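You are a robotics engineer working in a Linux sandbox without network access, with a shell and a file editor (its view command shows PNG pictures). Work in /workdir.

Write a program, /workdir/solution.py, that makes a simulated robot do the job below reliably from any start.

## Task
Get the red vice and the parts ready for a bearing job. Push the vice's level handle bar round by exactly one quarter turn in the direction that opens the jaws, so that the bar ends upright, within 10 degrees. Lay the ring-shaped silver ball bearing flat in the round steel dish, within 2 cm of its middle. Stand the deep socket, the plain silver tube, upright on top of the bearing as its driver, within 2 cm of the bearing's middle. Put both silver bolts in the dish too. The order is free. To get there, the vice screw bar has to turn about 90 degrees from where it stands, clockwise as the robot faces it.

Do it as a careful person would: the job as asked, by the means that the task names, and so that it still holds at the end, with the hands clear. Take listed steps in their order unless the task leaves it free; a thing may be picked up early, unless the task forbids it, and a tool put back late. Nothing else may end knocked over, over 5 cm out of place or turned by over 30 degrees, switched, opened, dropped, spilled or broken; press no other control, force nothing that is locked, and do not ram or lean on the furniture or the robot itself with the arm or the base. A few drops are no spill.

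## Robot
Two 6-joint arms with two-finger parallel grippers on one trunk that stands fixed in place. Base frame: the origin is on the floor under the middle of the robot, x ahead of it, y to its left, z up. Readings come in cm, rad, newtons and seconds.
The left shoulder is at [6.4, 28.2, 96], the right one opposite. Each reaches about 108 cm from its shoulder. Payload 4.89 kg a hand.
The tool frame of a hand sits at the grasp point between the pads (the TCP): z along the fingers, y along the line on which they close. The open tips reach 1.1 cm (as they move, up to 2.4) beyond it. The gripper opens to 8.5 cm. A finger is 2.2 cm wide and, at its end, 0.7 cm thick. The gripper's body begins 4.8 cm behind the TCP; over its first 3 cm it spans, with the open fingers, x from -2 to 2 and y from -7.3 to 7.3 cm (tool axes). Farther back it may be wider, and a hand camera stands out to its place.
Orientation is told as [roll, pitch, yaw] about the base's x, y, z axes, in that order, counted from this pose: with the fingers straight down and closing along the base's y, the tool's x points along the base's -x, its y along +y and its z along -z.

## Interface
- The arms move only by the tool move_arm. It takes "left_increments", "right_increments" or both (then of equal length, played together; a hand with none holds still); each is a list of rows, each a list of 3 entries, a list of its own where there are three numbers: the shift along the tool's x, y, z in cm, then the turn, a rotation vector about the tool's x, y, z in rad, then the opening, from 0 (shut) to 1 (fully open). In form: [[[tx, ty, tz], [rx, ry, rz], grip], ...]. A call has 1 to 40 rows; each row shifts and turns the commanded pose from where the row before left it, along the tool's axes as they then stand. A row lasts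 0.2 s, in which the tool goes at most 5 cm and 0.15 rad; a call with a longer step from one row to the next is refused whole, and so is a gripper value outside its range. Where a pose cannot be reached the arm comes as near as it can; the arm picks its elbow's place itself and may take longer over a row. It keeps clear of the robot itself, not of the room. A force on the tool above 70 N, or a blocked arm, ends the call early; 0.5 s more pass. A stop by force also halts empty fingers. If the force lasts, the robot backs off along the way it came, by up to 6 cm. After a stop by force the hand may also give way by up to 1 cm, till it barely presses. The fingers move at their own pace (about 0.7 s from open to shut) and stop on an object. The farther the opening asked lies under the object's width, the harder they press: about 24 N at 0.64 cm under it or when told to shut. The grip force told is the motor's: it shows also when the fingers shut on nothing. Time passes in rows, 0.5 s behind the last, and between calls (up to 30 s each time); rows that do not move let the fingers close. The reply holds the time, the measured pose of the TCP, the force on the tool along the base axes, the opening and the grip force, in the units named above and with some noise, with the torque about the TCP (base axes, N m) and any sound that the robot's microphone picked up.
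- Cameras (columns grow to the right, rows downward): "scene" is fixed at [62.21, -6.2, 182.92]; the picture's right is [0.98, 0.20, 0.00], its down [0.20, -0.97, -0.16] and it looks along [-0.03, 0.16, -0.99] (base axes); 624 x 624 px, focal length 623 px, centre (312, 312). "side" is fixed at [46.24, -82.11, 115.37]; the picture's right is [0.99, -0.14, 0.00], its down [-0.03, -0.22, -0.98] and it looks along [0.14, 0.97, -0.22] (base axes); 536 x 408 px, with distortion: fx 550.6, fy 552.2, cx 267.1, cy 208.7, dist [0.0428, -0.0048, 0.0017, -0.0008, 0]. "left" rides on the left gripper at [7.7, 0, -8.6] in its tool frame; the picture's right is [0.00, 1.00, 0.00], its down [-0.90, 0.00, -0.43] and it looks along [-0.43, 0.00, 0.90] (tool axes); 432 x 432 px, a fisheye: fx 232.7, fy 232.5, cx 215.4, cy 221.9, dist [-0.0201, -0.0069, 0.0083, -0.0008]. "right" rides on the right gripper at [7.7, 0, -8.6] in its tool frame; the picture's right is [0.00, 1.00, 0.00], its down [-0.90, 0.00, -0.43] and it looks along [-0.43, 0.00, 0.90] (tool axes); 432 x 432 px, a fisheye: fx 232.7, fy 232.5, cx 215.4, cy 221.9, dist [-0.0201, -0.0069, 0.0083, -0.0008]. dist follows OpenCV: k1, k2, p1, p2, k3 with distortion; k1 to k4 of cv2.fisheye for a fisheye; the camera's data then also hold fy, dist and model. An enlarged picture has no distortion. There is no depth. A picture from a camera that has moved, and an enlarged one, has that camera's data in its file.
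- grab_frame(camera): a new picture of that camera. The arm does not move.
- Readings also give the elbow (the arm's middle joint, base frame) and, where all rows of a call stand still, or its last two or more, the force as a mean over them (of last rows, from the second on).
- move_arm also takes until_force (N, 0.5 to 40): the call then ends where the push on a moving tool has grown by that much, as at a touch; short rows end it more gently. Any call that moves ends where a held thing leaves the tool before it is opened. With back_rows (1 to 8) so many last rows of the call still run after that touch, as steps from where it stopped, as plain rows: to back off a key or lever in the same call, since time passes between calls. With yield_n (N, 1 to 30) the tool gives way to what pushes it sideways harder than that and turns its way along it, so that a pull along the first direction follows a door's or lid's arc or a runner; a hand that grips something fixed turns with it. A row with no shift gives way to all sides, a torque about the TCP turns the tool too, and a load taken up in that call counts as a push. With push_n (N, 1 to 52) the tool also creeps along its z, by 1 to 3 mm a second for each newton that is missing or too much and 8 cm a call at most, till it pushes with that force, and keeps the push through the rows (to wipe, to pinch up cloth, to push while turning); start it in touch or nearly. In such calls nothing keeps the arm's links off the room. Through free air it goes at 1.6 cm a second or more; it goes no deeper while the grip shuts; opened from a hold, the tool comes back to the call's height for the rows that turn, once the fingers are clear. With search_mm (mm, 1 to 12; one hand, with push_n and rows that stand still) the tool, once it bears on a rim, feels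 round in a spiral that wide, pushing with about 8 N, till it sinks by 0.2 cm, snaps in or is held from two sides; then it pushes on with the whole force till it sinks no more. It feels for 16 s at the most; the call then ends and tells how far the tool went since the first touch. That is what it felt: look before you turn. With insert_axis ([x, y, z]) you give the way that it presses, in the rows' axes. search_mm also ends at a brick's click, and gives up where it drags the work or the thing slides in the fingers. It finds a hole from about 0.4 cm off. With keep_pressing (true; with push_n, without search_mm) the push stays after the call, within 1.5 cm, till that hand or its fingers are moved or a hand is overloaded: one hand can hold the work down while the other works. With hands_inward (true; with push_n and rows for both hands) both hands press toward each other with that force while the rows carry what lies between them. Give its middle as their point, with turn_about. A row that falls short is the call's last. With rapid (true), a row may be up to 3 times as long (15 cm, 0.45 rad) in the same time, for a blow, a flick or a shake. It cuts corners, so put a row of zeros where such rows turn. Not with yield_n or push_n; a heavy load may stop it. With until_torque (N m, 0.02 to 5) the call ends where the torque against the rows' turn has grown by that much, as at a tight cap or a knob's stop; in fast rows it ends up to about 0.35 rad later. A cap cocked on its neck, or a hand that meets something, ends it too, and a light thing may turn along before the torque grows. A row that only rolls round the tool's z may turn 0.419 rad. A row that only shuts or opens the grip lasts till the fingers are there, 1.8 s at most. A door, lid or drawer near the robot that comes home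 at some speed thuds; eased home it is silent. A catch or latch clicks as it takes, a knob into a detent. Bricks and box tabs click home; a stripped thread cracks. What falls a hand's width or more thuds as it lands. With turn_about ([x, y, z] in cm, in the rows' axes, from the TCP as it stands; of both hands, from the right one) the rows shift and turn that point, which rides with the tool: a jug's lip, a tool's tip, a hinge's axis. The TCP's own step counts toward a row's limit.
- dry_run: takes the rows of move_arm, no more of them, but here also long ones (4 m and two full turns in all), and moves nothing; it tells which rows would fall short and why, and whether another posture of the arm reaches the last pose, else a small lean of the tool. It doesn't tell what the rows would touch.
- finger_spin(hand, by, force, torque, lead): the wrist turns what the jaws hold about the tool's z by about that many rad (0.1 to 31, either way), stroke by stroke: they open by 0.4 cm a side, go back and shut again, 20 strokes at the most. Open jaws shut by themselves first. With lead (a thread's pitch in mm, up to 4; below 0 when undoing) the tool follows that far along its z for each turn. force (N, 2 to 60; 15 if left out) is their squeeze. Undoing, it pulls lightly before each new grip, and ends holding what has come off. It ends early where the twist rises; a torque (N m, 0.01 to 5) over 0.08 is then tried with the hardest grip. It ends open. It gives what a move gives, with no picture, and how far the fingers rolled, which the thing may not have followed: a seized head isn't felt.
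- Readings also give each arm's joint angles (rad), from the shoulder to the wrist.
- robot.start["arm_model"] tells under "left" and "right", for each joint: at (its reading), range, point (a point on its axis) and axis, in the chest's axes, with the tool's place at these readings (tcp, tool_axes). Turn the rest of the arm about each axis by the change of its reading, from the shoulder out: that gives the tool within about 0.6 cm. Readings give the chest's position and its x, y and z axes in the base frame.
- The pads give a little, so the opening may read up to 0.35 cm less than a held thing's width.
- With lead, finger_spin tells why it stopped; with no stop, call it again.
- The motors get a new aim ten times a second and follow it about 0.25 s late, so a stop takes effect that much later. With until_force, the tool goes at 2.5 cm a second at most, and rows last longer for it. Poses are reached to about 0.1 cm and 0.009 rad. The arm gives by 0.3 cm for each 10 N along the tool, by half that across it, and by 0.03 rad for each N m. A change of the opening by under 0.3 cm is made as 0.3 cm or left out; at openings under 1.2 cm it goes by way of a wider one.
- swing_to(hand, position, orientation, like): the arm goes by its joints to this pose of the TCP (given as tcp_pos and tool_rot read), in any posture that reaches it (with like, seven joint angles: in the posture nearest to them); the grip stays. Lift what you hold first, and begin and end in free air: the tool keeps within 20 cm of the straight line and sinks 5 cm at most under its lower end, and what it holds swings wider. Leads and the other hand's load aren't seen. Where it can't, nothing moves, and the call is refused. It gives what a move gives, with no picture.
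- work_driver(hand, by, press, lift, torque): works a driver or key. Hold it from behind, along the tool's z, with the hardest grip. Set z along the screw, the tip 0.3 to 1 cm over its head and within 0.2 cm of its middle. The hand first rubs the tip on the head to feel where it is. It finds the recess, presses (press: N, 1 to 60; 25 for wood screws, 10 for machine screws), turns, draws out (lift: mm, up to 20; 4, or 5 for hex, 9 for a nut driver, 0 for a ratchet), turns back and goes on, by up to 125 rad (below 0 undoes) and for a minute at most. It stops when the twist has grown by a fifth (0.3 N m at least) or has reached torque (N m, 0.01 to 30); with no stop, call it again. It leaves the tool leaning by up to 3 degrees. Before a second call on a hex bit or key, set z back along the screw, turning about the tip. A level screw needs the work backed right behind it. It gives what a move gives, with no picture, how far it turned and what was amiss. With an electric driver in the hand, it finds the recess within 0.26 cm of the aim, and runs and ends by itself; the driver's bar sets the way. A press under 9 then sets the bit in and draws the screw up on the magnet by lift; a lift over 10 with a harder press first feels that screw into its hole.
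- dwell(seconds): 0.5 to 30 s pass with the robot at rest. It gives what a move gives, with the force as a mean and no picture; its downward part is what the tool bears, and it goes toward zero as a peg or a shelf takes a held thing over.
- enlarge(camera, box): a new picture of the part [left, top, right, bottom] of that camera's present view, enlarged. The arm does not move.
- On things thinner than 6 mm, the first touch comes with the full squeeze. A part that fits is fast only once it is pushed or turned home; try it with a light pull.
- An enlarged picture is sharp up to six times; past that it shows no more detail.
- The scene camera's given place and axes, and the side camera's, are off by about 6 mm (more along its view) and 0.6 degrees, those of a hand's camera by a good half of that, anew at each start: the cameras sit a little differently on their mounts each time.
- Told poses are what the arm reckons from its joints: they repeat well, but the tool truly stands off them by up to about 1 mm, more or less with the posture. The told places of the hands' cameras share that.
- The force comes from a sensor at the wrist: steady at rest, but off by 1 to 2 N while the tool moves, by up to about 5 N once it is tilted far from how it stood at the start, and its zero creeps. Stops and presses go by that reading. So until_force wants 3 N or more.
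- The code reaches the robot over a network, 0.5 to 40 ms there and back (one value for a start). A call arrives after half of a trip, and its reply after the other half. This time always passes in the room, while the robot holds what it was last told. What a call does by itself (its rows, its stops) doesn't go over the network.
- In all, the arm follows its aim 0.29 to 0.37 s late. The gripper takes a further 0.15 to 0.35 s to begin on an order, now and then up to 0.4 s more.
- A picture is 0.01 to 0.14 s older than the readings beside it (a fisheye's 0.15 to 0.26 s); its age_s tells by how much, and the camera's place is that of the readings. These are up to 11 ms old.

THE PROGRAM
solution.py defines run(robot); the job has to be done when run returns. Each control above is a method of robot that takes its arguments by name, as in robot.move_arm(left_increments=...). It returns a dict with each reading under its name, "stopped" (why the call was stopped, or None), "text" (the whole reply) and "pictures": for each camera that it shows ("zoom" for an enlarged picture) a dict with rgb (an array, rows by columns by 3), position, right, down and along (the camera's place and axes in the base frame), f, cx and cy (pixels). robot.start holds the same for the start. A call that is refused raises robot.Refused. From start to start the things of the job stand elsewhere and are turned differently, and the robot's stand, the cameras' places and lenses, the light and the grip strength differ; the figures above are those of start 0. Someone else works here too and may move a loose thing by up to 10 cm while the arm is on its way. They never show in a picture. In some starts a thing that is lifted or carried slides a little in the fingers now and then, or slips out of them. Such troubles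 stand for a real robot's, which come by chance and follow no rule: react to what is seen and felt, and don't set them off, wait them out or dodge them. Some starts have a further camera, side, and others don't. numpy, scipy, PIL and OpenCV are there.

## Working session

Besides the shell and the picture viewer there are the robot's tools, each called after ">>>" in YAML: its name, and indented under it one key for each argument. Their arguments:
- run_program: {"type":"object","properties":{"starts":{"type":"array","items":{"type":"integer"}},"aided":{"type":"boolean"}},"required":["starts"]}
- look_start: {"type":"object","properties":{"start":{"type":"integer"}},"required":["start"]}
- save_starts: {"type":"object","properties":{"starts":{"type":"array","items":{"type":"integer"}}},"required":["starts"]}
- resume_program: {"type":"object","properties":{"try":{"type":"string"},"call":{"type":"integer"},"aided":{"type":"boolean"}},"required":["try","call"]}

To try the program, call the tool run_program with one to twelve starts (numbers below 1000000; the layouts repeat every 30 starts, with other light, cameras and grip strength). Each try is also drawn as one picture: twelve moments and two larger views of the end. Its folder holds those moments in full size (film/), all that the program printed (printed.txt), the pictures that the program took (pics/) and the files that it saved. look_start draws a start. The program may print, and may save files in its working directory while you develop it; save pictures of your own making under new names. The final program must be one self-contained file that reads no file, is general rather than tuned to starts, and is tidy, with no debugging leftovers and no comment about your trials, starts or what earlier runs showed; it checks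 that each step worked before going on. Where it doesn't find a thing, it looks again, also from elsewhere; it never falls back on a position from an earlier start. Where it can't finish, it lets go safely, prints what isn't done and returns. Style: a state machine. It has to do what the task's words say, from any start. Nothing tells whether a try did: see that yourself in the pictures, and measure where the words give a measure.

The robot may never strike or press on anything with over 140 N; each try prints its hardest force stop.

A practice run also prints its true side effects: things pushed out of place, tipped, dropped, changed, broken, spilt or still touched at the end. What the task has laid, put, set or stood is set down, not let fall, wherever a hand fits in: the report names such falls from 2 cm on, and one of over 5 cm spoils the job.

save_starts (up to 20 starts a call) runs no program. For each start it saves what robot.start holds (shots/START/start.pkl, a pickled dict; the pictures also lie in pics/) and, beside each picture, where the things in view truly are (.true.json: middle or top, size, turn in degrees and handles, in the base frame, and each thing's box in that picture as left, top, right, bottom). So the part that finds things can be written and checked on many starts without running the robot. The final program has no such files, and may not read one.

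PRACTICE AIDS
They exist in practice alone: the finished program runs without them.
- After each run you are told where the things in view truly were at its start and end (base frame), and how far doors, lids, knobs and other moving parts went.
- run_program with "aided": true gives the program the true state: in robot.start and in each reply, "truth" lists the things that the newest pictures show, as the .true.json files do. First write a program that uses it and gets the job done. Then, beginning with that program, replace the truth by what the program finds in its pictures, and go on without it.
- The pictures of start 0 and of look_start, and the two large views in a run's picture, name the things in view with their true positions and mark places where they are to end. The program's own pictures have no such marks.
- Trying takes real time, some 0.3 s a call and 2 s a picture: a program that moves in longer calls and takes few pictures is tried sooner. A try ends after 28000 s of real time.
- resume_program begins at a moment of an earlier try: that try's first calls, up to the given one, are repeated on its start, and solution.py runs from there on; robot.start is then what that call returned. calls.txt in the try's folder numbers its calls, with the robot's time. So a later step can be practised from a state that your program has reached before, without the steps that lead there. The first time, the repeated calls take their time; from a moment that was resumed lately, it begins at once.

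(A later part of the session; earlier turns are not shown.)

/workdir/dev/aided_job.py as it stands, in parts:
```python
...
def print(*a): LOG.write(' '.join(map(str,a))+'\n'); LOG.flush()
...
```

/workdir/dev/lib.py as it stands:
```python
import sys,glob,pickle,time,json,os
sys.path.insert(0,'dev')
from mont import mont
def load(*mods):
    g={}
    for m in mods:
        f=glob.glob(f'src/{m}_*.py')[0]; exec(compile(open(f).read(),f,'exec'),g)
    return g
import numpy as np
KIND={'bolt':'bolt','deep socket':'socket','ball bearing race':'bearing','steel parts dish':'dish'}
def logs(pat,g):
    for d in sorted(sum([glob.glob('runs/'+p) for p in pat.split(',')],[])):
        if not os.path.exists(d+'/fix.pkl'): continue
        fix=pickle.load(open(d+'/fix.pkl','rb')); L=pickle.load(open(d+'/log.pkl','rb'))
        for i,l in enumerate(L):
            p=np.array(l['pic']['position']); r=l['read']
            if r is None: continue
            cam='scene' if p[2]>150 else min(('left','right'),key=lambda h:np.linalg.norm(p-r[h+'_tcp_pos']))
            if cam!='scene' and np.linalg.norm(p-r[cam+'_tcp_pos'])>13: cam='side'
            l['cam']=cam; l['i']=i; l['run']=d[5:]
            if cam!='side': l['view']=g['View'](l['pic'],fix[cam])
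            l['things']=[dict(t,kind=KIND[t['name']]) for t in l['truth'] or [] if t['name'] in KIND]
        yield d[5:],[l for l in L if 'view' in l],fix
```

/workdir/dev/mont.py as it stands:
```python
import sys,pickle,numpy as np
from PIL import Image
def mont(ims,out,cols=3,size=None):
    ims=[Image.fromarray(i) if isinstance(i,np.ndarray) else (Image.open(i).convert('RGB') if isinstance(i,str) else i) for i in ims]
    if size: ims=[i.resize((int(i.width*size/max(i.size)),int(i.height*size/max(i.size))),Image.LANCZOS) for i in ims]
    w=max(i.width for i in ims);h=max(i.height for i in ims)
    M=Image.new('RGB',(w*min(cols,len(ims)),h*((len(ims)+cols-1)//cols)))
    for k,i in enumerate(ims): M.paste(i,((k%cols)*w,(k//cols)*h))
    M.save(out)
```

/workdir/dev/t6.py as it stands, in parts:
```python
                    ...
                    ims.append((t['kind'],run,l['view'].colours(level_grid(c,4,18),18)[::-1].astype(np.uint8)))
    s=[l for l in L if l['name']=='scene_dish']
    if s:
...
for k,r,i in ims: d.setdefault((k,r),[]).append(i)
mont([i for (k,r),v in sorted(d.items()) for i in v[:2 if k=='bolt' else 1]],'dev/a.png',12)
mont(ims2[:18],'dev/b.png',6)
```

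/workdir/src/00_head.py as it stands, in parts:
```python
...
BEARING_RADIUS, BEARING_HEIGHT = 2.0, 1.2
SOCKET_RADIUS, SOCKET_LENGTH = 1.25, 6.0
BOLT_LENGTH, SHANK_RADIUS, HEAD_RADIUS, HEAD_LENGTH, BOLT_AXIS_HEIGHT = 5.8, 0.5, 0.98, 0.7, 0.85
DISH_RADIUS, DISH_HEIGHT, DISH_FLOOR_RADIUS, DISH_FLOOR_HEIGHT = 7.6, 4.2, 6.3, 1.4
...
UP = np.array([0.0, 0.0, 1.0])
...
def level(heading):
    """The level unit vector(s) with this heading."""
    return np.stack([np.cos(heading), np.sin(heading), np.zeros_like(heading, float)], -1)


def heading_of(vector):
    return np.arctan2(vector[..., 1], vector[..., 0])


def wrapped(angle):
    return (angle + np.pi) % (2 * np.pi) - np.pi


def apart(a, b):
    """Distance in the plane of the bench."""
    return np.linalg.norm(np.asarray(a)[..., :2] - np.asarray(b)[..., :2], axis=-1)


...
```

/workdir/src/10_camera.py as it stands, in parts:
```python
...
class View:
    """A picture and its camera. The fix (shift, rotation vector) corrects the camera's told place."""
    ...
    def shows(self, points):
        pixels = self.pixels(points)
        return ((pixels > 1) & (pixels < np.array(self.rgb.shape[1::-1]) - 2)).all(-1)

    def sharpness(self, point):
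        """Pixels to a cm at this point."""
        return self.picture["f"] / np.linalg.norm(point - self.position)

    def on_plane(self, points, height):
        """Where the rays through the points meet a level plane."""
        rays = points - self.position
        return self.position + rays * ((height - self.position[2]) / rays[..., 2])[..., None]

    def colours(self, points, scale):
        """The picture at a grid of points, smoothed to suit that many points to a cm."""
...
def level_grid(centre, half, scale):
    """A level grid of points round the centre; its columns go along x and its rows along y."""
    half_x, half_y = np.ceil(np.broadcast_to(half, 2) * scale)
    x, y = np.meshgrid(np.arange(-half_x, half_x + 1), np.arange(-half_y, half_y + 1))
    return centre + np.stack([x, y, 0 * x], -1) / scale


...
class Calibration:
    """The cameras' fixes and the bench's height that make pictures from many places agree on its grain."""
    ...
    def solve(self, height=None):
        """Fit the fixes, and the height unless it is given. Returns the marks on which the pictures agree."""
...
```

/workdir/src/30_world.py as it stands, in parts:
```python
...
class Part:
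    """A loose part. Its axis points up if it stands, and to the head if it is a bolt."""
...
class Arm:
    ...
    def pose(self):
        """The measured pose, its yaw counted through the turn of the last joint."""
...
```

View /workdir/dev/c.png

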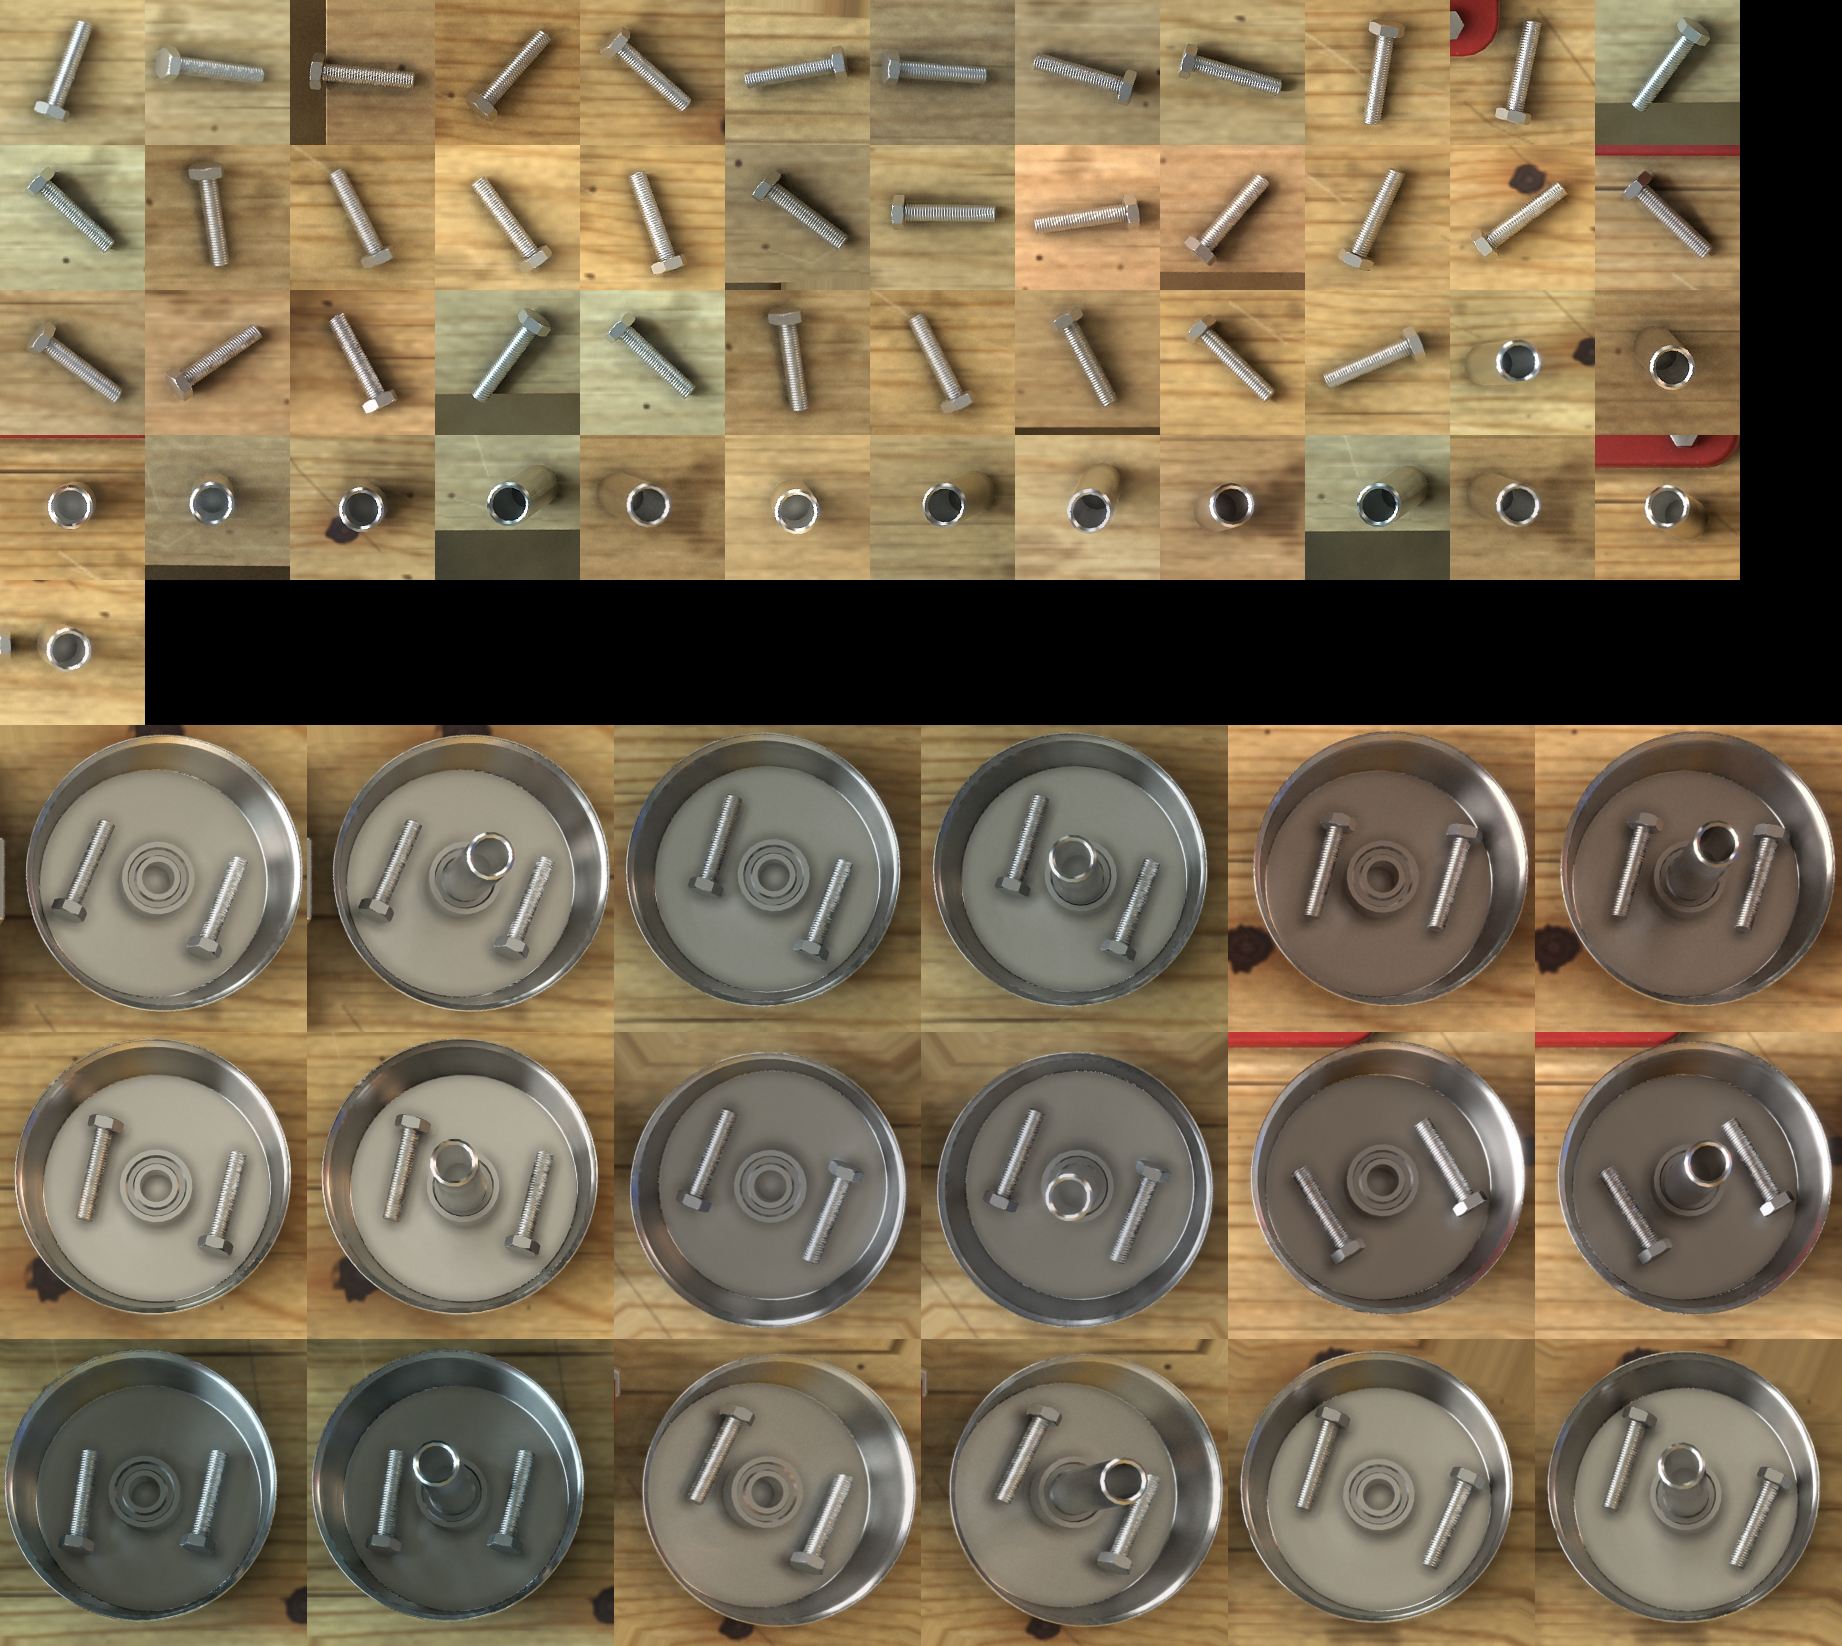

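```bash
cd /workdir && cat > src/35_find.py <<'EOF'


# ---------------------------------------------------------------------------------------------
# Finding things by their edges

def ring(centre, axis, radius, towards=None, spread=np.pi / 2):
    """A circle as rows [point, tangent]; with towards, only its arc on that side."""
    first = np.linalg.svd(axis[None])[2][1] if towards is None else towards - (towards @ axis) * axis
    first = first / (np.linalg.norm(first) + 1e-9)
    spread = np.pi if towards is None else spread
    turn = np.linspace(-spread, spread, 4 + int(20 * spread * radius), endpoint=False)[:, None]
    second = np.cross(axis, first)
    return np.c_[centre + radius * (np.cos(turn) * first + np.sin(turn) * second),
                 np.cos(turn) * second - np.sin(turn) * first]


def line(start, end):
    """A straight edge as rows [point, tangent]."""
    length = np.linalg.norm(end - start)
    points = np.linspace(start, end, 2 + int(10 * length))
    return np.c_[points, np.tile((end - start) / length, (len(points), 1))]


def flanks(start, end, radius, eye):
    """The two straight edges of a cylinder's outline."""
    side = np.cross(end - start, eye - start)
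    side *= radius / (np.linalg.norm(side) + 1e-9)
    return np.r_[line(start + side, end + side), line(start - side, end - side)]


def cylinder_ends(start, end, radius, eye):
    """What shows of the rims at a cylinder's ends."""
    axis = (end - start) / np.linalg.norm(end - start)
    return np.concatenate([ring(centre, axis, radius, None if (eye - centre) @ outward > 0 else eye - centre)
                           for centre, outward in ((start, -axis), (end, axis))])


def edge_groups(thing, eye):
    """The edges that a thing shows to the eye, in groups each of which has to be seen."""
    centre, axis = thing.centre, thing.axis
    if thing.kind == "dish":
        return [np.r_[ring(centre, UP, DISH_RADIUS - 0.05),
                      ring(centre - (DISH_HEIGHT - DISH_FLOOR_HEIGHT + 0.15) * UP, UP, DISH_FLOOR_RADIUS + 0.15)]]
    if thing.kind == "bearing":
        top = centre + BEARING_HEIGHT / 2 * axis
        return [np.concatenate([ring(top, axis, radius) for radius in pair]) for pair in ((2.0, 1.65), (1.25, 0.85))]
    if thing.kind == "bolt":
        tip, end = centre - BOLT_LENGTH / 2 * axis, centre + BOLT_LENGTH / 2 * axis
        neck = end - HEAD_LENGTH * axis
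        thread = [ring(middle, axis, SHANK_RADIUS, eye - middle, 0.8) for middle in np.linspace(tip, neck, 30)]
        head = np.r_[cylinder_ends(neck, end, 0.9, eye), flanks(neck, end, 0.9, eye)]
        return [np.concatenate(thread), np.r_[flanks(tip, neck, SHANK_RADIUS + 0.05, eye), head]]
    foot, top = centre - SOCKET_LENGTH / 2 * axis, centre + SOCKET_LENGTH / 2 * axis
    if thing.lying:
        return [cylinder_ends(foot, top, SOCKET_RADIUS, eye),
                np.concatenate([flanks(foot, top, share * SOCKET_RADIUS, eye) for share in (1, 0.7, 0.4)])]
    return [ring(top, axis, SOCKET_RADIUS), ring(top, axis, SOCKET_RADIUS - 0.3)]


def doubled(x, y):
    """A direction in the plane with its angle doubled, so that opposite directions are alike."""
    return np.stack([x * x - y * y, 2 * x * y], -1)


def edge_field(view, grid, scale):
    """The doubled direction of the picture's edges over a grid: as long as 1 at clear edges, 0 where there are none."""
    image = np.log(view.colours(grid, scale) + 15)
    across, down = cv2.Sobel(image, -1, 1, 0), cv2.Sobel(image, -1, 0, 1)
    direction = cv2.GaussianBlur(doubled(down, -across).sum(2), (0, 0), SMOOTH)
    strength = cv2.GaussianBlur((across ** 2 + down ** 2).sum(2), (0, 0), SMOOTH)
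    return direction * (view.shows(grid) / (strength + FAINT_EDGE))[..., None].astype(np.float32)


def edge_kernel(view, edges, origin, size, scale):
    """Edges as the camera throws them on the level plane through the origin, for matching with an edge field."""
    points = view.on_plane(edges[:, :3], origin[2])
    tangents = view.on_plane(edges[:, :3] + 0.01 * edges[:, 3:], origin[2]) - points
    cells = np.clip(np.round((points - origin)[:, 1::-1] * scale).astype(int) + size, 0, 2 * size)
    kernel = np.zeros((2 * size + 1, 2 * size + 1, 2), np.float32)
    lengths = np.linalg.norm(tangents, axis=1)
    np.add.at(kernel, tuple(cells.T), doubled(tangents[:, 0], tangents[:, 1]) / (lengths[:, None] * lengths.sum() + 1e-12))
    return kernel


def search(view, guesses, half, count=1, fine=False):
    """The best matches for a thing within half (cm) of where the guesses, which differ in their axis, put it."""
    scale = 20
    cells = scale if fine else scale // 2
    groups = [edge_groups(guess, view.position) for guess in guesses]
    origin = np.r_[guesses[0].centre[:2], np.median(groups[0][0][:, 2])]
    reach = max(apart(view.on_plane(edges[:, :3], origin[2]), origin).max() for group in groups for edges in group)
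    size, half = int(min(reach, 15) * cells) + 1, int(np.ceil(half * cells))
    field = edge_field(view, level_grid(origin, (size + half - 0.01) / cells, scale), scale)
    if not fine:
        field = cv2.pyrDown(field)
    scores = np.array([COMBINE([cv2.matchTemplate(field, edge_kernel(view, edges, origin, size, cells), cv2.TM_CCORR)
                                          for edges in group]) for group in groups])
    best = scores.max(0)
    rows, columns = np.nonzero(best == ndimage.maximum_filter(best, 2 * cells + 1))
    found = []
    for row, column in sorted(zip(rows, columns), key=lambda cell: -best[cell])[:count]:
        guess = guesses[scores[:, row, column].argmax()]
        found.append(replace(guess, centre=guess.centre + np.array([column - half, row - half, 0]) / cells,
                             score=best[row, column]))
    return found
SMOOTH=1.0; FAINT_EDGE=0.1
def COMBINE(s): return np.prod(np.maximum(s,0),0)**(1/len(s))
EOF
cat > dev/t7.py <<'EOF'
from lib import *
g=load('00','10','30','35'); 
for a in sys.argv[3:]: exec(a,g)
globals().update(g)
def guesses(kind,c,z):
    if kind=='dish': return [Part('dish',np.r_[c[:2],z+4.2],UP)]
    if kind=='bolt': return [Part('bolt',np.r_[c[:2],z+.85],level(h)) for h in np.arange(48)*np.pi/24]
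    return [Part(kind,np.r_[c[:2],z+(3 if kind=='socket' else .6)],UP)]
def refine(v,p):
    G=[p] if not p.lying else [replace(p,axis=level(heading_of(p.axis)+d)) for d in np.radians([-6,-3,0,3,6])]
    return search(v,G,0.5,1,True)[0]
res={}
t0=time.time()
for run,L,fix in logs(sys.argv[1],g):
    for l in L:
        if not l['name'].startswith('tile'): continue
        k=int(l['name'][4]); c=np.array([(70,-20),(70,4),(70,28),(94,-20),(94,4),(94,28)][k]); v=l['view']
        for kind in sys.argv[2].split(','):
            T=[t for t in l['things'] if t['kind']==kind]
            F=[refine(v,p) for p in search(v,guesses(kind,c,80),13,4)]
            R=res.setdefault(kind,dict(pos=[],neg=[]))
            for t in T:
                if abs(np.array(t['centre'][:2])-c).max()<12.5 and v.shows(level_grid(np.array(t['centre']),2,1)).all():
                    m=[p for p in F if apart(p.centre,t['centre'])<1]
                    e=(apart(m[0].centre,t['centre']),abs(wrapped(heading_of(m[0].axis)-np.radians(t['yaw'])))*57.3*(kind=='bolt')) if m else (9,0)
                    R['pos'].append((round(float(m[0].score),2) if m else 0,run,k,round(float(e[0]),2),round(float(e[1]))))
            for p in F:
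                if all(apart(p.centre,t['centre'])>(3 if kind=='bolt' else 1) for t in T):
                    near=[t['kind'] for t in l['things'] if apart(p.centre,t['centre'])<(8.5 if t['kind']=='dish' else 3)]
                    R['neg'].append((round(float(p.score),2),run[4:],p.centre[:2].round().astype(int).tolist(),*near))
for kind,R in res.items():
    P=sorted(R['pos']); print(kind,len(P),'low',P[:4],'median',P[len(P)//2][0],'err max',max(p[3] for p in P),'mean %.2f'%np.mean([p[3] for p in P]),'ang',max(p[4] for p in P))
    print('   neg',sorted(R['neg'])[::-1][:7])
print('t %.0f'%(time.time()-t0))
EOF
export OMP_NUM_THREADS=1; (python3 dev/t7.py '008*,005*' bolt > /tmp/a.txt &); python3 dev/t7.py '008*,005*' dish,bearing,socket; sleep 60; cat /tmp/a.txt
```

```text
dish 18 low [(0.45, '008_start0', 4, 0.2, 0), (0.51, '008_start1', 5, 0.05, 0), (0.54, '005_start44', 4, 0.22, 0), (0.54, '008_start1', 4, 0.18, 0)] median 0.64 err max 0.52 mean 0.24 ang 0
   neg [(0.39, 'start8', [87, 14], 'dish'), (0.33, 'start9', [68, 4]), (0.33, 'start8', [68, 10]), (0.31, 'start4', [68, 4]), (0.31, 'start11', [68, 9]), (0.3, 'start8', [69, 35]), (0.3, 'start6', [68, 10])]
bearing 18 low [(0.85, '008_start3', 0, 0.28, 0), (0.85, '008_start5', 3, 0.21, 0), (0.86, '005_start44', 0, 0.14, 0), (0.87, '005_start6', 1, 0.11, 0)] median 0.89 err max 0.36 mean 0.21 ang 0
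   neg [(0.42, 'start15', [68, -5], 'socket'), (0.38, 'start5', [72, -16], 'socket'), (0.37, 'start10', [72, 19]), (0.34, 'start2', [63, -8], 'socket'), (0.34, 'start11', [91, -24], 'socket'), (0.34, 'start0', [68, -17], 'socket'), (0.33, 'start9', [85, -12], 'socket')]
socket 18 low [(0.75, '005_start18', 0, 0.43, 0), (0.76, '005_start15', 1, 0.16, 0), (0.77, '008_start8', 1, 0.05, 0), (0.8, '008_start0', 0, 0.21, 0)] median 0.84 err max 0.43 mean 0.21 ang 0
   neg [(0.92, 'start1', [94, -8], 'bearing'), (0.92, 'start1', [94, -8], 'bearing'), (0.91, 'start6', [70, 1], 'bearing'), (0.91, 'start18', [89, -4], 'bearing'), (0.91, 'start11', [92, -7], 'bearing'), (0.9, 'start8', [78, -16], 'bearing'), (0.9, 'start15', [78, -14], 'bearing')]
t 113
```

```bash
sleep 45; cat /tmp/a.txt
```

```text
bolt 39 low [(0, '005_start10', 0, 9.0, 0), (0, '005_start11', 4, 9.0, 0), (0, '005_start44', 0, 9.0, 0), (0, '005_start44', 1, 9.0, 0)] median 0.23 err max 9.0 mean 4.30 ang 180
   neg [(0.38, 'start2', [61, 1]), (0.38, 'start15', [61, -4]), (0.37, 'start8', [61, 1]), (0.37, 'start6', [61, 3]), (0.37, 'start19', [61, 5]), (0.37, 'start18', [61, 1]), (0.37, 'start0', [61, 1])]
t 177
```

```bash
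cd /workdir && cat > dev/t8.py <<'EOF'
from lib import *
g=load('00','10','30','35'); globals().update(g)
rows=[]; seen=set()
for run,L,fix in logs('008_start[1246],005_start1[015]',g):
    for l in L:
        if l['name'].startswith('tile') or l is [x for x in L if x['name']=='scene_dish' or x['name']=='tile0'][-1]:
            for t in l['things']:
                c=np.array(t['centre'],float); key=(run,l['name'][:4])
                if t['kind']=='bolt' and l['view'].shows(level_grid(c,3,1)).all() and key not in seen:
                    seen.add(key); v=l['view']; G=level_grid(np.zeros(3),(2,3.8),20)@Rotation.from_euler('z',np.radians(t['yaw']+90)).as_matrix().T+c
                    col=v.colours(G,20); f=edge_field(v,G,20)
                    im=np.log(col+15).mean(2); dyy=cv2.Sobel(im,-1,0,2,ksize=1); dxx=cv2.Sobel(im,-1,2,0,ksize=1)
                    b=lambda a:cv2.GaussianBlur(a,(0,0),1.5)
                    f2=(b(dyy**2)-b(dxx**2))/(b(dyy**2)+b(dxx**2)+0.003)
                    sh=lambda a:np.clip(np.dstack([a,0*a,-a])*255,0,255).astype(np.uint8)
                    rows.append(np.vstack([col.astype(np.uint8),sh(f[...,0]),sh(f2)])); print(run,l['name'],round(v.sharpness(c),1),end='; ')
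mont(rows,'dev/a.png',16,700)
EOF
python3 dev/t8.py
```

```text
005_start10 tile0 20.9; 005_start11 tile0 20.5; 005_start15 tile3 19.2; 008_start1 tile0 20.3; 008_start1 scene_dish 28.8; 008_start2 tile3 19.9; 008_start2 scene_dish 30.1; 008_start4 tile1 20.4; 008_start4 scene_dish 30.8; 008_start6 tile3 19.8; 008_start6 scene_dish 30.3; 
```

View /workdir/dev/a.png

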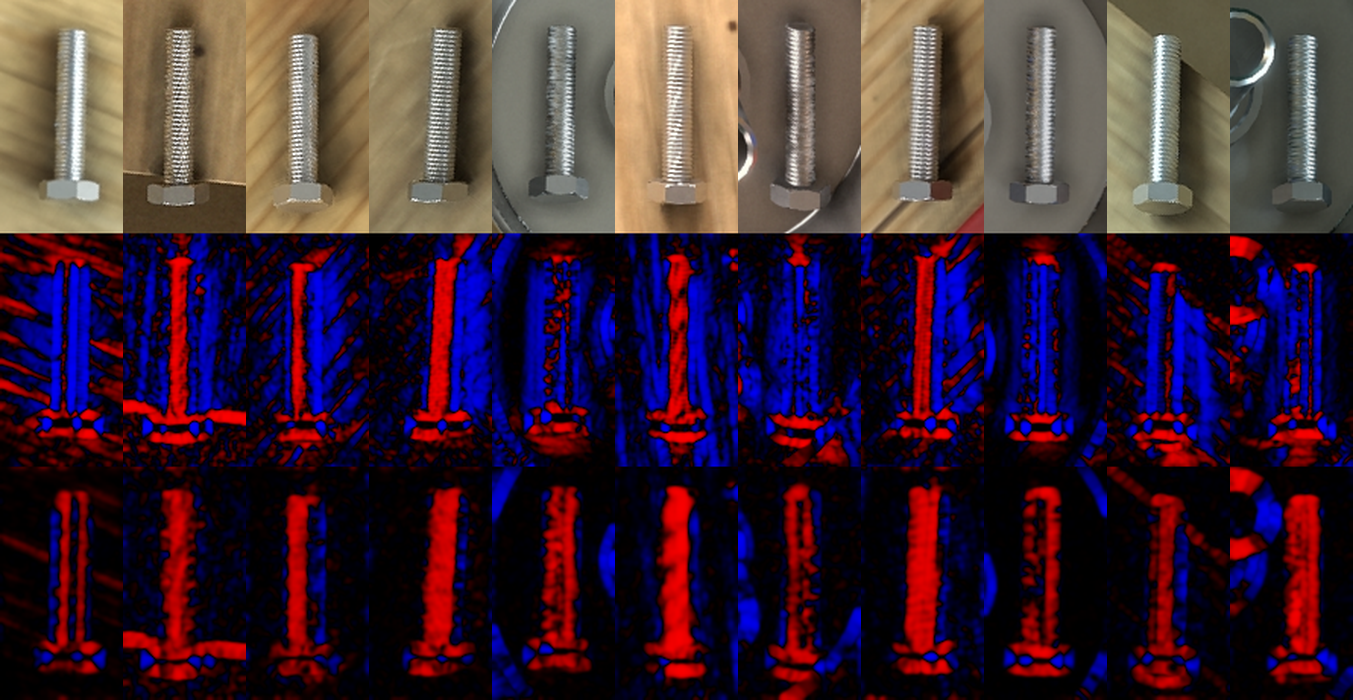

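```bash
cd /workdir && python3 - <<'EOF'
p='src/35_find.py'; s=open(p).read()
a=s.index('    image = np.log(view.colours(grid, scale) + 15)'); b=s.index('def edge_kernel')
s=s[:a]+'''    image = np.log(view.colours(grid, scale) + 15)
    xx, yy, xy = cv2.Sobel(image, -1, 2, 0), cv2.Sobel(image, -1, 0, 2), cv2.Sobel(image, -1, 1, 1)
    direction = cv2.GaussianBlur(np.stack([yy * yy - xx * xx, -2 * xy * (xx + yy)], -1).sum(2), (0, 0), SMOOTH)
    strength = cv2.GaussianBlur((xx * xx + yy * yy + 2 * xy * xy).sum(2), (0, 0), SMOOTH)
    return direction * (view.shows(grid) / (strength + FAINT_EDGE))[..., None].astype(np.float32)


'''+s[b:]
s=s.replace("SMOOTH=1.0; FAINT_EDGE=0.1","SMOOTH=1.3; FAINT_EDGE=0.1")
s=s.replace("""        return [np.concatenate(thread), np.r_[flanks(tip, neck, SHANK_RADIUS + 0.05, eye), head]]""","""        return [np.concatenate(thread[:10]), np.concatenate(thread[10:20]),np.concatenate(thread[20:]), head]""")
open(p,'w').write(s)
p='dev/t7.py'; s=open(p).read()
s=s.replace("np.radians(t['yaw'])","np.radians(t['yaw']+180)").replace("np.arange(48)*np.pi/24","np.arange(36)*np.pi/18")
open(p,'w').write(s)
EOF
export OMP_NUM_THREADS=1; (python3 dev/t7.py '008*,005*' dish,bearing,socket > /tmp/a.txt &); python3 dev/t7.py '008*,005*' bolt; cat /tmp/a.txt
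```

```text
bolt 39 low [(0, '005_start44', 1, 9.0, 0), (0.3, '008_start3', 3, 0.1, 1), (0.32, '005_start10', 0, 0.39, 2), (0.36, '005_start11', 4, 0.21, 3)] median 0.55 err max 9.0 mean 0.45 ang 5
   neg [(0.52, 'start6', [69, 2], 'bearing'), (0.51, 'start6', [69, 2], 'bearing'), (0.51, 'start5', [62, 23]), (0.49, 'start44', [62, 14]), (0.49, 'start19', [64, 5], 'bearing'), (0.48, 'start44', [62, 12]), (0.48, 'start44', [62, 0])]
t 237
dish 18 low [(0.4, '008_start0', 4, 0.21, 0), (0.42, '005_start11', 5, 0.29, 0), (0.44, '008_start1', 5, 0.07, 0), (0.45, '005_start44', 4, 0.25, 0)] median 0.54 err max 0.49 mean 0.23 ang 0
   neg [(0.25, 'start9', [68, 4]), (0.25, 'start8', [87, 15], 'dish'), (0.25, 'start6', [68, 10]), (0.25, 'start6', [68, 10]), (0.24, 'start8', [85, 15], 'dish'), (0.24, 'start3', [67, 4]), (0.24, 'start15', [68, 4])]
bearing 18 low [(0.71, '005_start11', 4, 0.43, 0), (0.71, '008_start3', 0, 0.16, 0), (0.71, '008_start4', 3, 0.36, 0), (0.72, '005_start44', 0, 0.25, 0)] median 0.78 err max 0.43 mean 0.22 ang 0
   neg [(0.31, 'start15', [68, -5], 'socket'), (0.3, 'start5', [72, -16], 'socket'), (0.29, 'start19', [84, 4], 'socket'), (0.27, 'start6', [62, 32]), (0.26, 'start9', [65, 27]), (0.26, 'start6', [70, -27], 'socket'), (0.26, 'start6', [62, 31])]
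socket 18 low [(0.65, '005_start18', 0, 0.36, 0), (0.66, '008_start0', 0, 0.25, 0), (0.67, '005_start10', 1, 0.25, 0), (0.67, '005_start15', 1, 0.16, 0)] median 0.7 err max 0.43 mean 0.21 ang 0
   neg [(0.88, 'start18', [89, -4], 'bearing'), (0.88, 'start1', [94, -8], 'bearing'), (0.86, 'start1', [94, -8], 'bearing'), (0.85, 'start0', [68, -7], 'bearing'), (0.84, 'start9', [88, -27], 'bearing'), (0.84, 'start8', [78, -16], 'bearing'), (0.84, 'start6', [70, 1], 'bearing')]
t 121
```

```bash
cd /workdir && python3 - <<'EOF'
p='src/35_find.py'; s=open(p).read()
a=s.index('def edge_groups'); 
s=s[:a]+'''def marks_of(thing, eye):
    """What a thing shows to the eye: groups of sharp edges, and groups of broad bright streaks."""
    centre, axis = thing.centre, thing.axis
    if thing.kind == "dish":
        floor = centre - (DISH_HEIGHT - DISH_FLOOR_HEIGHT + 0.15) * UP
        return [ring(centre, UP, DISH_RADIUS - 0.05), ring(floor, UP, DISH_FLOOR_RADIUS + 0.15)], []
    if thing.kind == "bearing":
        top = centre + BEARING_HEIGHT / 2 * axis
        return [np.concatenate([ring(top, axis, radius) for radius in pair]) for pair in ((2.0, 1.65), (1.25, 0.85))], []
    if thing.kind == "bolt":
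        tip, end = centre - BOLT_LENGTH / 2 * axis, centre + BOLT_LENGTH / 2 * axis
        neck = end - HEAD_LENGTH * axis
        thread = [ring(middle, axis, SHANK_RADIUS, eye - middle, 0.8) for middle in np.linspace(tip, neck, 30)]
        head = np.r_[cylinder_ends(neck, end, 0.9, eye), flanks(neck, end, 0.9, eye)]
        return [np.concatenate(thread), head], np.array_split(line(tip, neck), 2)
    foot, top = centre - SOCKET_LENGTH / 2 * axis, centre + SOCKET_LENGTH / 2 * axis
    if thing.lying:
        return [cylinder_ends(foot, top, SOCKET_RADIUS, eye), flanks(foot, top, SOCKET_RADIUS, eye)], []
    return [ring(top, axis, SOCKET_RADIUS), ring(top, axis, SOCKET_RADIUS - 0.3)], []


def direction_field(image, bright_only):
    """Along which direction the picture's lines run, with the angle doubled so that opposite directions
    are alike: a vector as long as 1 on a clear line, and 0 where there is none."""
    xx, yy, xy = (cv2.Sobel(image, -1, *order).reshape(*image.shape[:2], -1) for order in ((2, 0), (0, 2), (1, 1)))
    bend = np.minimum(xx + yy, 0) if bright_only else xx + yy
    direction = cv2.GaussianBlur(np.stack([(yy - xx) * bend, -2 * xy * bend], -1).sum(2), (0, 0), SMOOTH)
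    strength = cv2.GaussianBlur((xx * xx + yy * yy + 2 * xy * xy).sum(2), (0, 0), SMOOTH)
    return direction / (strength[..., None] + FAINT_LINE)


def kernel_of(view, marks, origin, size, scale):
    """Marks as the camera throws them on the level plane through the origin, to match a direction field."""
    points = view.on_plane(marks[:, :3], origin[2])
    x, y, _ = (view.on_plane(marks[:, :3] + 0.01 * marks[:, 3:], origin[2]) - points).T
    lengths = np.hypot(x, y) + 1e-9
    cells = np.clip(np.round((points - origin)[:, 1::-1] * scale).astype(int) + size, 0, 2 * size)
    kernel = np.zeros((2 * size + 1, 2 * size + 1, 2), np.float32)
    np.add.at(kernel, tuple(cells.T), (np.array([x * x - y * y, 2 * x * y]) / lengths / lengths.sum()).T)
    return kernel


def search(view, guesses, half, count=1, fine=False):
    """The best matches for a thing within half (cm) of where the guesses, which differ in their axis, put it."""
    scale = 20
    cells = scale if fine else scale // 2
    marks = [marks_of(guess, view.position) for guess in guesses]
    origin = np.r_[guesses[0].centre[:2], np.median(marks[0][0][0][:, 2])]
    reach = max(apart(view.on_plane(group[:, :3], origin[2]), origin).max() for edges, _ in marks for group in edges)
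    size, half = int(min(reach, 15) * cells) + 1, int(np.ceil(half * cells))
    grid = level_grid(origin, (size + half - 0.01) / cells, scale)
    image = np.log(view.colours(grid, scale) + 15)
    fields = [direction_field(image, False), direction_field(GAIN * cv2.GaussianBlur(image[..., 2], (0, 0), 0.25 * scale), True)]
    fields = [field * view.shows(grid)[..., None] for field in fields]
    if not fine:
        fields = [cv2.pyrDown(field) for field in fields]
    scores = np.array([COMBINE([cv2.matchTemplate(field, kernel_of(view, group, origin, size, cells), cv2.TM_CCORR)
                                for field, groups in zip(fields, both) for group in groups]) for both in marks])
    best = scores.max(0)
    rows, columns = np.nonzero(best == ndimage.maximum_filter(best, 2 * cells + 1))
    found = []
    for row, column in sorted(zip(rows, columns), key=lambda cell: -best[cell])[:count]:
        guess = guesses[scores[:, row, column].argmax()]
        found.append(replace(guess, centre=guess.centre + np.array([column - half, row - half, 0]) / cells,
                             score=best[row, column]))
    return found
SMOOTH=1.3; FAINT_LINE=0.1; GAIN=10
def COMBINE(s): return np.prod(np.maximum(s,0),0)**(1/len(s))
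'''
open(p,'w').write(s)
p='dev/t7.py'; s=open(p).read()
s=s.replace("                    R['neg'].append","                    if not(kind=='socket' and 'bearing' in near): R['neg'].append")
open(p,'w').write(s)
EOF
export OMP_NUM_THREADS=1; (python3 dev/t7.py '008*,005*' dish,socket > /tmp/a.txt &); python3 dev/t7.py '008*,005*' bolt; cat /tmp/a.txt
```

```text
bolt 39 low [(0.44, '008_start3', 3, 0.1, 1), (0.45, '005_start15', 4, 0.21, 1), (0.45, '008_start5', 0, 0.3, 1), (0.46, '005_start10', 3, 0.32, 2)] median 0.55 err max 0.43 mean 0.25 ang 3
   neg [(0.2, 'start6', [70, 1], 'bearing'), (0.19, 'start6', [70, 1], 'bearing'), (0.17, 'start5', [65, 8]), (0.17, 'start19', [65, 4], 'bearing'), (0.16, 'start18', [63, 7]), (0.16, 'start18', [62, 30]), (0.15, 'start3', [72, 1])]
t 264
dish 18 low [(0.4, '008_start0', 4, 0.21, 0), (0.42, '005_start11', 5, 0.29, 0), (0.44, '008_start1', 5, 0.07, 0), (0.45, '005_start44', 4, 0.25, 0)] median 0.54 err max 0.49 mean 0.23 ang 0
   neg [(0.25, 'start6', [68, 10]), (0.25, 'start6', [68, 10]), (0.24, 'start9', [68, 4]), (0.24, 'start8', [85, 15], 'dish'), (0.24, 'start11', [68, 9]), (0.24, 'start0', [69, 10]), (0.23, 'start4', [68, 4])]
socket 18 low [(0.65, '005_start18', 0, 0.36, 0), (0.66, '008_start0', 0, 0.25, 0), (0.67, '005_start10', 1, 0.25, 0), (0.67, '005_start15', 1, 0.16, 0)] median 0.7 err max 0.43 mean 0.21 ang 0
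   neg [(0.42, 'start44', [66, 26]), (0.41, 'start44', [66, 24]), (0.41, 'start44', [61, 0]), (0.4, 'start44', [61, 14]), (0.4, 'start2', [59, 29]), (0.39, 'start5', [66, 32]), (0.39, 'start5', [59, 20])]
t 120
```

```bash
cd /workdir && cat > dev/t9.py <<'EOF'
from lib import *
g=load('00','10','30','35'); 
for a in sys.argv[3:]: exec(a,g)
globals().update(g)
exec(open('dev/t7.py').read().split('globals().update(g)')[1].split('res={}')[0])
res={}; t0=time.time(); rng=np.random.default_rng(0)
for run,L,fix in logs(sys.argv[1],g):
    for l in L:
        if not any(l['name'].startswith(n) for n in sys.argv[2].split(',')): continue
        v=l['view']; D=[t for t in l['things'] if t['kind']=='dish']
        for t in l['things']:
            c=np.array(t['centre'],float); kind=t['kind']; foot=t['foot_top_z'][0]
            if foot>82.8 or not v.shows(level_grid(c,4 if kind=='dish' else 2,1)).all() or t['tilt']>8: continue
            if 'dish' in l['name'] and (not D or apart(c,D[0]['centre'])>6): continue
            if 'dish' not in l['name'] and (kind not in l['name'] or apart(c,l['read'][l['cam']+'_tcp_pos'])>5): continue
            under=kind=='bearing' and any(u['kind']=='socket' and apart(u['centre'],c)<1 and u['centre'][2]<87 for u in l['things'])
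            p=search(v,guesses(kind,c+rng.normal(0,.3,3),foot),1.5,1)[0]; p=refine(v,refine(v,p))
            e=(p.centre-c)[:2]; a=abs(wrapped(heading_of(p.axis)-np.radians(t['yaw']+180)))*57.3*(kind=='bolt')
            res.setdefault((l['name'],kind+'_under'*under),[]).append((round(float(p.score),2),run[9:],l['i'],round(float(np.hypot(*e)),2),round(float(a))))
for k,P in sorted(res.items()):
    P=sorted(P); E=sorted(P,key=lambda p:-p[3]); print(k,len(P),'low',P[:3],'med',P[len(P)//2][0],'err',[(p[3],p[1],p[2]) for p in E[:2]],'mean %.2f'%np.mean([p[3] for p in P]),'ang',max(p[4] for p in P))
print('t %.0f'%(time.time()-t0))
EOF
export OMP_NUM_THREADS=1; (python3 dev/t9.py '008*' hover,low,after_dishz > /tmp/a.txt &); python3 dev/t9.py '008*' scene_dish,over_dishz; sleep 20; cat /tmp/a.txt
```

```text
('over_dishz', 'bearing') 10 low [(0.36, '2', 69, 0.15, 0), (0.49, '0', 53, 0.26, 0), (0.56, '7', 48, 0.11, 0)] med 0.63 err [(0.26, '0', 53), (0.26, '3', 70)] mean 0.15 ang 0
('over_dishz', 'bolt') 48 low [(0.06, '0', 53, 2.26, 22), (0.08, '0', 53, 1.43, 173), (0.08, '2', 69, 2.01, 150)] med 0.41 err [(2.75, '6', 50), (2.33, '2', 51)] mean 0.57 ang 180
('over_dishz', 'dish') 40 low [(0.27, '8', 44, 0.31, 0), (0.29, '7', 39, 0.22, 0), (0.3, '2', 60, 0.2, 0)] med 0.52 err [(0.44, '8', 21), (0.39, '7', 30)] mean 0.18 ang 0
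('scene_dish', 'bearing') 10 low [(0.66, '7', 43, 0.27, 0), (0.73, '2', 64, 0.04, 0), (0.77, '6', 54, 0.44, 0)] med 0.81 err [(0.44, '6', 54), (0.29, '8', 48)] mean 0.21 ang 0
('scene_dish', 'bearing_under') 10 low [(0.32, '3', 74, 0.81, 0), (0.32, '5', 52, 1.02, 0), (0.33, '8', 57, 0.68, 0)] med 0.35 err [(1.02, '5', 52), (0.85, '1', 52)] mean 0.64 ang 0
('scene_dish', 'bolt') 76 low [(0.31, '3', 74, 0.13, 178), (0.35, '7', 52, 0.38, 3), (0.38, '0', 30, 0.03, 3)] med 0.45 err [(0.59, '6', 54), (0.57, '6', 45)] mean 0.26 ang 178
('scene_dish', 'dish') 63 low [(0.58, '8', 16, 0.33, 0), (0.58, '8', 25, 0.28, 0), (0.58, '8', 34, 0.28, 0)] med 0.75 err [(0.41, '6', 27), (0.4, '6', 63)] mean 0.20 ang 0
('scene_dish', 'socket') 10 low [(0.74, '8', 57, 0.27, 0), (0.75, '4', 57, 0.12, 0), (0.76, '1', 52, 0.21, 0)] med 0.79 err [(0.43, '6', 63), (0.39, '7', 52)] mean 0.22 ang 0
t 119
('after_dishz', 'bearing') 10 low [(0.36, '2', 62, 0.09, 0), (0.44, '0', 46, 0.25, 0), (0.52, '7', 41, 0.14, 0)] med 0.6 err [(0.3, '4', 46), (0.29, '9', 41)] mean 0.18 ang 0
('after_dishz', 'bearing_under') 10 low [(0.26, '0', 55, 0.38, 0), (0.31, '1', 50, 0.56, 0), (0.32, '7', 50, 0.47, 0)] med 0.35 err [(3.24, '2', 71), (2.76, '5', 50)] mean 0.91 ang 0
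('after_dishz', 'bolt') 67 low [(0.05, '0', 37, 1.69, 138), (0.05, '7', 32, 1.53, 34), (0.06, '0', 55, 1.98, 29)] med 0.35 err [(2.14, '4', 23), (2.11, '0', 28)] mean 0.56 ang 180
('after_dishz', 'dish') 40 low [(0.3, '8', 46, 0.33, 0), (0.32, '2', 62, 0.15, 0), (0.32, '7', 41, 0.12, 0)] med 0.54 err [(0.44, '8', 23), (0.44, '8', 55)] mean 0.18 ang 0
('after_dishz', 'socket') 10 low [(0.64, '3', 72, 0.41, 0), (0.71, '2', 71, 0.06, 0), (0.78, '7', 50, 0.23, 0)] med 0.79 err [(0.41, '3', 72), (0.23, '7', 50)] mean 0.18 ang 0
('hover_bearing', 'bearing') 13 low [(0.53, '2', 56, 0.09, 0), (0.57, '0', 40, 0.28, 0), (0.57, '1', 35, 0.19, 0)] med 0.59 err [(0.28, '0', 40), (0.21, '3', 52)] mean 0.16 ang 0
('hover_bolt', 'bolt') 30 low [(0.24, '6', 37, 0.09, 2), (0.31, '2', 47, 0.12, 0), (0.35, '0', 31, 0.27, 2)] med 0.45 err [(0.35, '4', 17), (0.34, '7', 17)] mean 0.21 ang 3
('hover_socket', 'socket') 10 low [(0.7, '9', 44, 0.15, 0), (0.73, '2', 65, 0.11, 0), (0.74, '4', 49, 0.16, 0)] med 0.79 err [(0.35, '3', 66), (0.31, '0', 49)] mean 0.17 ang 0
('low_bearing', 'bearing') 13 low [(0.56, '4', 41, 0.45, 0), (0.57, '2', 57, 0.09, 0), (0.58, '8', 36, 0.32, 0)] med 0.61 err [(0.45, '4', 41), (0.32, '8', 36)] mean 0.23 ang 0
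('low_bolt', 'bolt') 26 low [(0.24, '6', 38, 0.1, 5), (0.27, '1', 18, 0.15, 3), (0.27, '1', 27, 0.05, 0)] med 0.4 err [(0.46, '4', 18), (0.45, '9', 27)] mean 0.26 ang 5
('low_socket', 'socket') 10 low [(0.34, '3', 67, 1.28, 0), (0.64, '6', 56, 0.21, 0), (0.69, '9', 45, 0.36, 0)] med 0.78 err [(1.28, '3', 67), (0.51, '4', 50)] mean 0.37 ang 0
t 105
```

```bash
cd /workdir && cat > dev/t10.py <<'EOF'
from lib import *
g=load('00','10','30','35'); globals().update(g)
exec(open('dev/t7.py').read().split('globals().update(g)')[1].split('res={}')[0])
for run,L,fix in logs(sys.argv[1],g):
    if len(sys.argv)>2:
        shots=[(l['cam'],l['pic']) for l in L if l['name'][:4] in('tile','cal_')]+[(l['cam'],l['pic']) for l in L if l['name'] in('down_bolt','down_bearing','lost')]
        c=Calibration(shots,np.array([85,2,80.]),(30,42)); c.solve(80.0)
        for l in L: l['view']=View(l['pic'],c.fix(l['cam']))
    out={}
    for l in L:
        if not l['name'].startswith(('hover','low')): continue
        v=l['view']; r=l['read']; pose=np.r_[r[l['cam']+'_tcp_pos'],r[l['cam']+'_tool_rot']]
        for t in l['things']:
            c=np.array(t['centre'],float); kind=t['kind']
            if kind not in l['name'] or apart(c,pose)>4 or t['tilt']>8: continue
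            G=guesses(kind,c,80) if kind!='bolt' else [Part('bolt',np.r_[c[:2],80.85],level(np.radians(t['yaw']+180.)))]
            p=search(v,G,0.8,1,True)[0]; e=p.centre-c; e[2]=0
            out.setdefault((l['cam'][0],l['name'][:3]),[]).append(np.r_[e@level(pose[5]),e@level(pose[5]+np.pi/2)])
    print(run[9:],' | '.join('%s%s %d %s±%s'%(*k,len(v),np.mean(v,0).round(2),np.std(v,0).round(2)) for k,v in sorted(out.items())),flush=True)
EOF
export OMP_NUM_THREADS=1; (python3 dev/t10.py '008*' 1 > /tmp/a.txt &); python3 dev/t10.py '008*'; sleep 200; cat /tmp/a.txt
```

```text
0 lhov 5 [0.24 0.04]±[0.05 0.05] | llow 5 [0.28 0.03]±[0.08 0.04]
1 lhov 4 [0.11 0.05]±[0.07 0.07] | llow 4 [0.03 0.08]±[0.04 0.04]
2 lhov 5 [0.03 0.09]±[0.08 0.02] | llow 5 [-0.09  0.08]±[0.19 0.02] | rhov 3 [0.02 0.16]±[0.08 0.08] | rlow 2 [0.07 0.18]±[0.01 0.04]
3 lhov 6 [0.17 0.11]±[0.1  0.08] | llow 5 [0.4 0.1]±[0.37 0.08] | rhov 2 [-0.03  0.12]±[0.02 0.11] | rlow 2 [0.08 0.11]±[0.03 0.09]
4 lhov 1 [0.21 0.14]±[0. 0.] | llow 1 [0.29 0.14]±[0. 0.] | rhov 4 [ 0.17 -0.05]±[0.09 0.08] | rlow 3 [ 0.44 -0.14]±[0.05 0.07]
5 rhov 4 [-0.07  0.14]±[0.09 0.09] | rlow 4 [-0.1  0.2]±[0.15 0.06]
6 lhov 5 [-0.09 -0.04]±[0.09 0.12] | llow 4 [-0.18 -0.  ]±[0.15 0.07] | rhov 1 [-0.2  0.1]±[0. 0.] | rlow 1 [-0.31  0.07]±[0. 0.]
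7 lhov 2 [-0.14  0.04]±[0.04 0.  ] | llow 2 [-0.21  0.04]±[0.04 0.  ] | rhov 2 [0.09 0.25]±[0.11 0.05] | rlow 2 [-0.04  0.26]±[0.12 0.03]
8 lhov 4 [-0.04  0.02]±[0.07 0.06] | llow 4 [-0.19  0.05]±[0.11 0.04] | rhov 1 [-0.14  0.18]±[0. 0.] | rlow 1 [-0.4  0.2]±[0. 0.]
9 lhov 2 [-0.2  -0.11]±[0.1  0.01] | llow 2 [-0.4  -0.07]±[0.05 0.01] | rhov 2 [-0.15  0.19]±[0.09 0.02] | rlow 2 [-0.24  0.17]±[0.13 0.01]
0 lhov 5 [0.13 0.04]±[0.04 0.04] | llow 5 [0.13 0.04]±[0.09 0.04]
1 lhov 4 [0.06 0.06]±[0.08 0.07] | llow 4 [-0.03  0.07]±[0.03 0.05]
2 lhov 5 [-0.24  0.14]±[0.1  0.02] | llow 5 [-0.49  0.17]±[0.25 0.01] | rhov 3 [0.01 0.18]±[0.11 0.08] | rlow 2 [0.05 0.19]±[0.01 0.02]
3 lhov 6 [-0.06  0.09]±[0.08 0.08] | llow 5 [-0.06  0.09]±[0.05 0.05] | rhov 2 [-0.11  0.12]±[0.04 0.08] | rlow 2 [-0.04  0.1 ]±[0.01 0.08]
4 lhov 1 [0.14 0.14]±[0. 0.] | llow 1 [0.21 0.14]±[0. 0.] | rhov 4 [ 0.02 -0.07]±[0.12 0.09] | rlow 3 [ 0.18 -0.16]±[0.07 0.04]
5 rhov 4 [0.01 0.1 ]±[0.08 0.09] | rlow 4 [0.02 0.14]±[0.12 0.04]
6 lhov 5 [-0.05 -0.  ]±[0.09 0.12] | llow 4 [-0.08  0.06]±[0.13 0.09] | rhov 1 [-0.14  0.02]±[0. 0.] | rlow 1 [-0.22 -0.04]±[0. 0.]
7 lhov 2 [-0.09 -0.02]±[0.02 0.02] | llow 2 [-0.11 -0.  ]±[0.04 0.  ] | rhov 2 [0.07 0.2 ]±[0.1  0.05] | rlow 2 [0.05 0.24]±[0.07 0.03]
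8 lhov 4 [ 0.09 -0.11]±[0.04 0.04] | llow 4 [ 0.05 -0.1 ]±[0.05 0.03] | rhov 1 [0.07 0.13]±[0. 0.] | rlow 1 [0.07 0.13]±[0. 0.]
9 lhov 2 [-0.2  -0.09]±[0.1  0.03] | llow 2 [-0.38 -0.06]±[0.07 0.  ] | rhov 2 [-0.23  0.17]±[0.07 0.02] | rlow 2 [-0.33  0.12]±[0.1  0.01]
```

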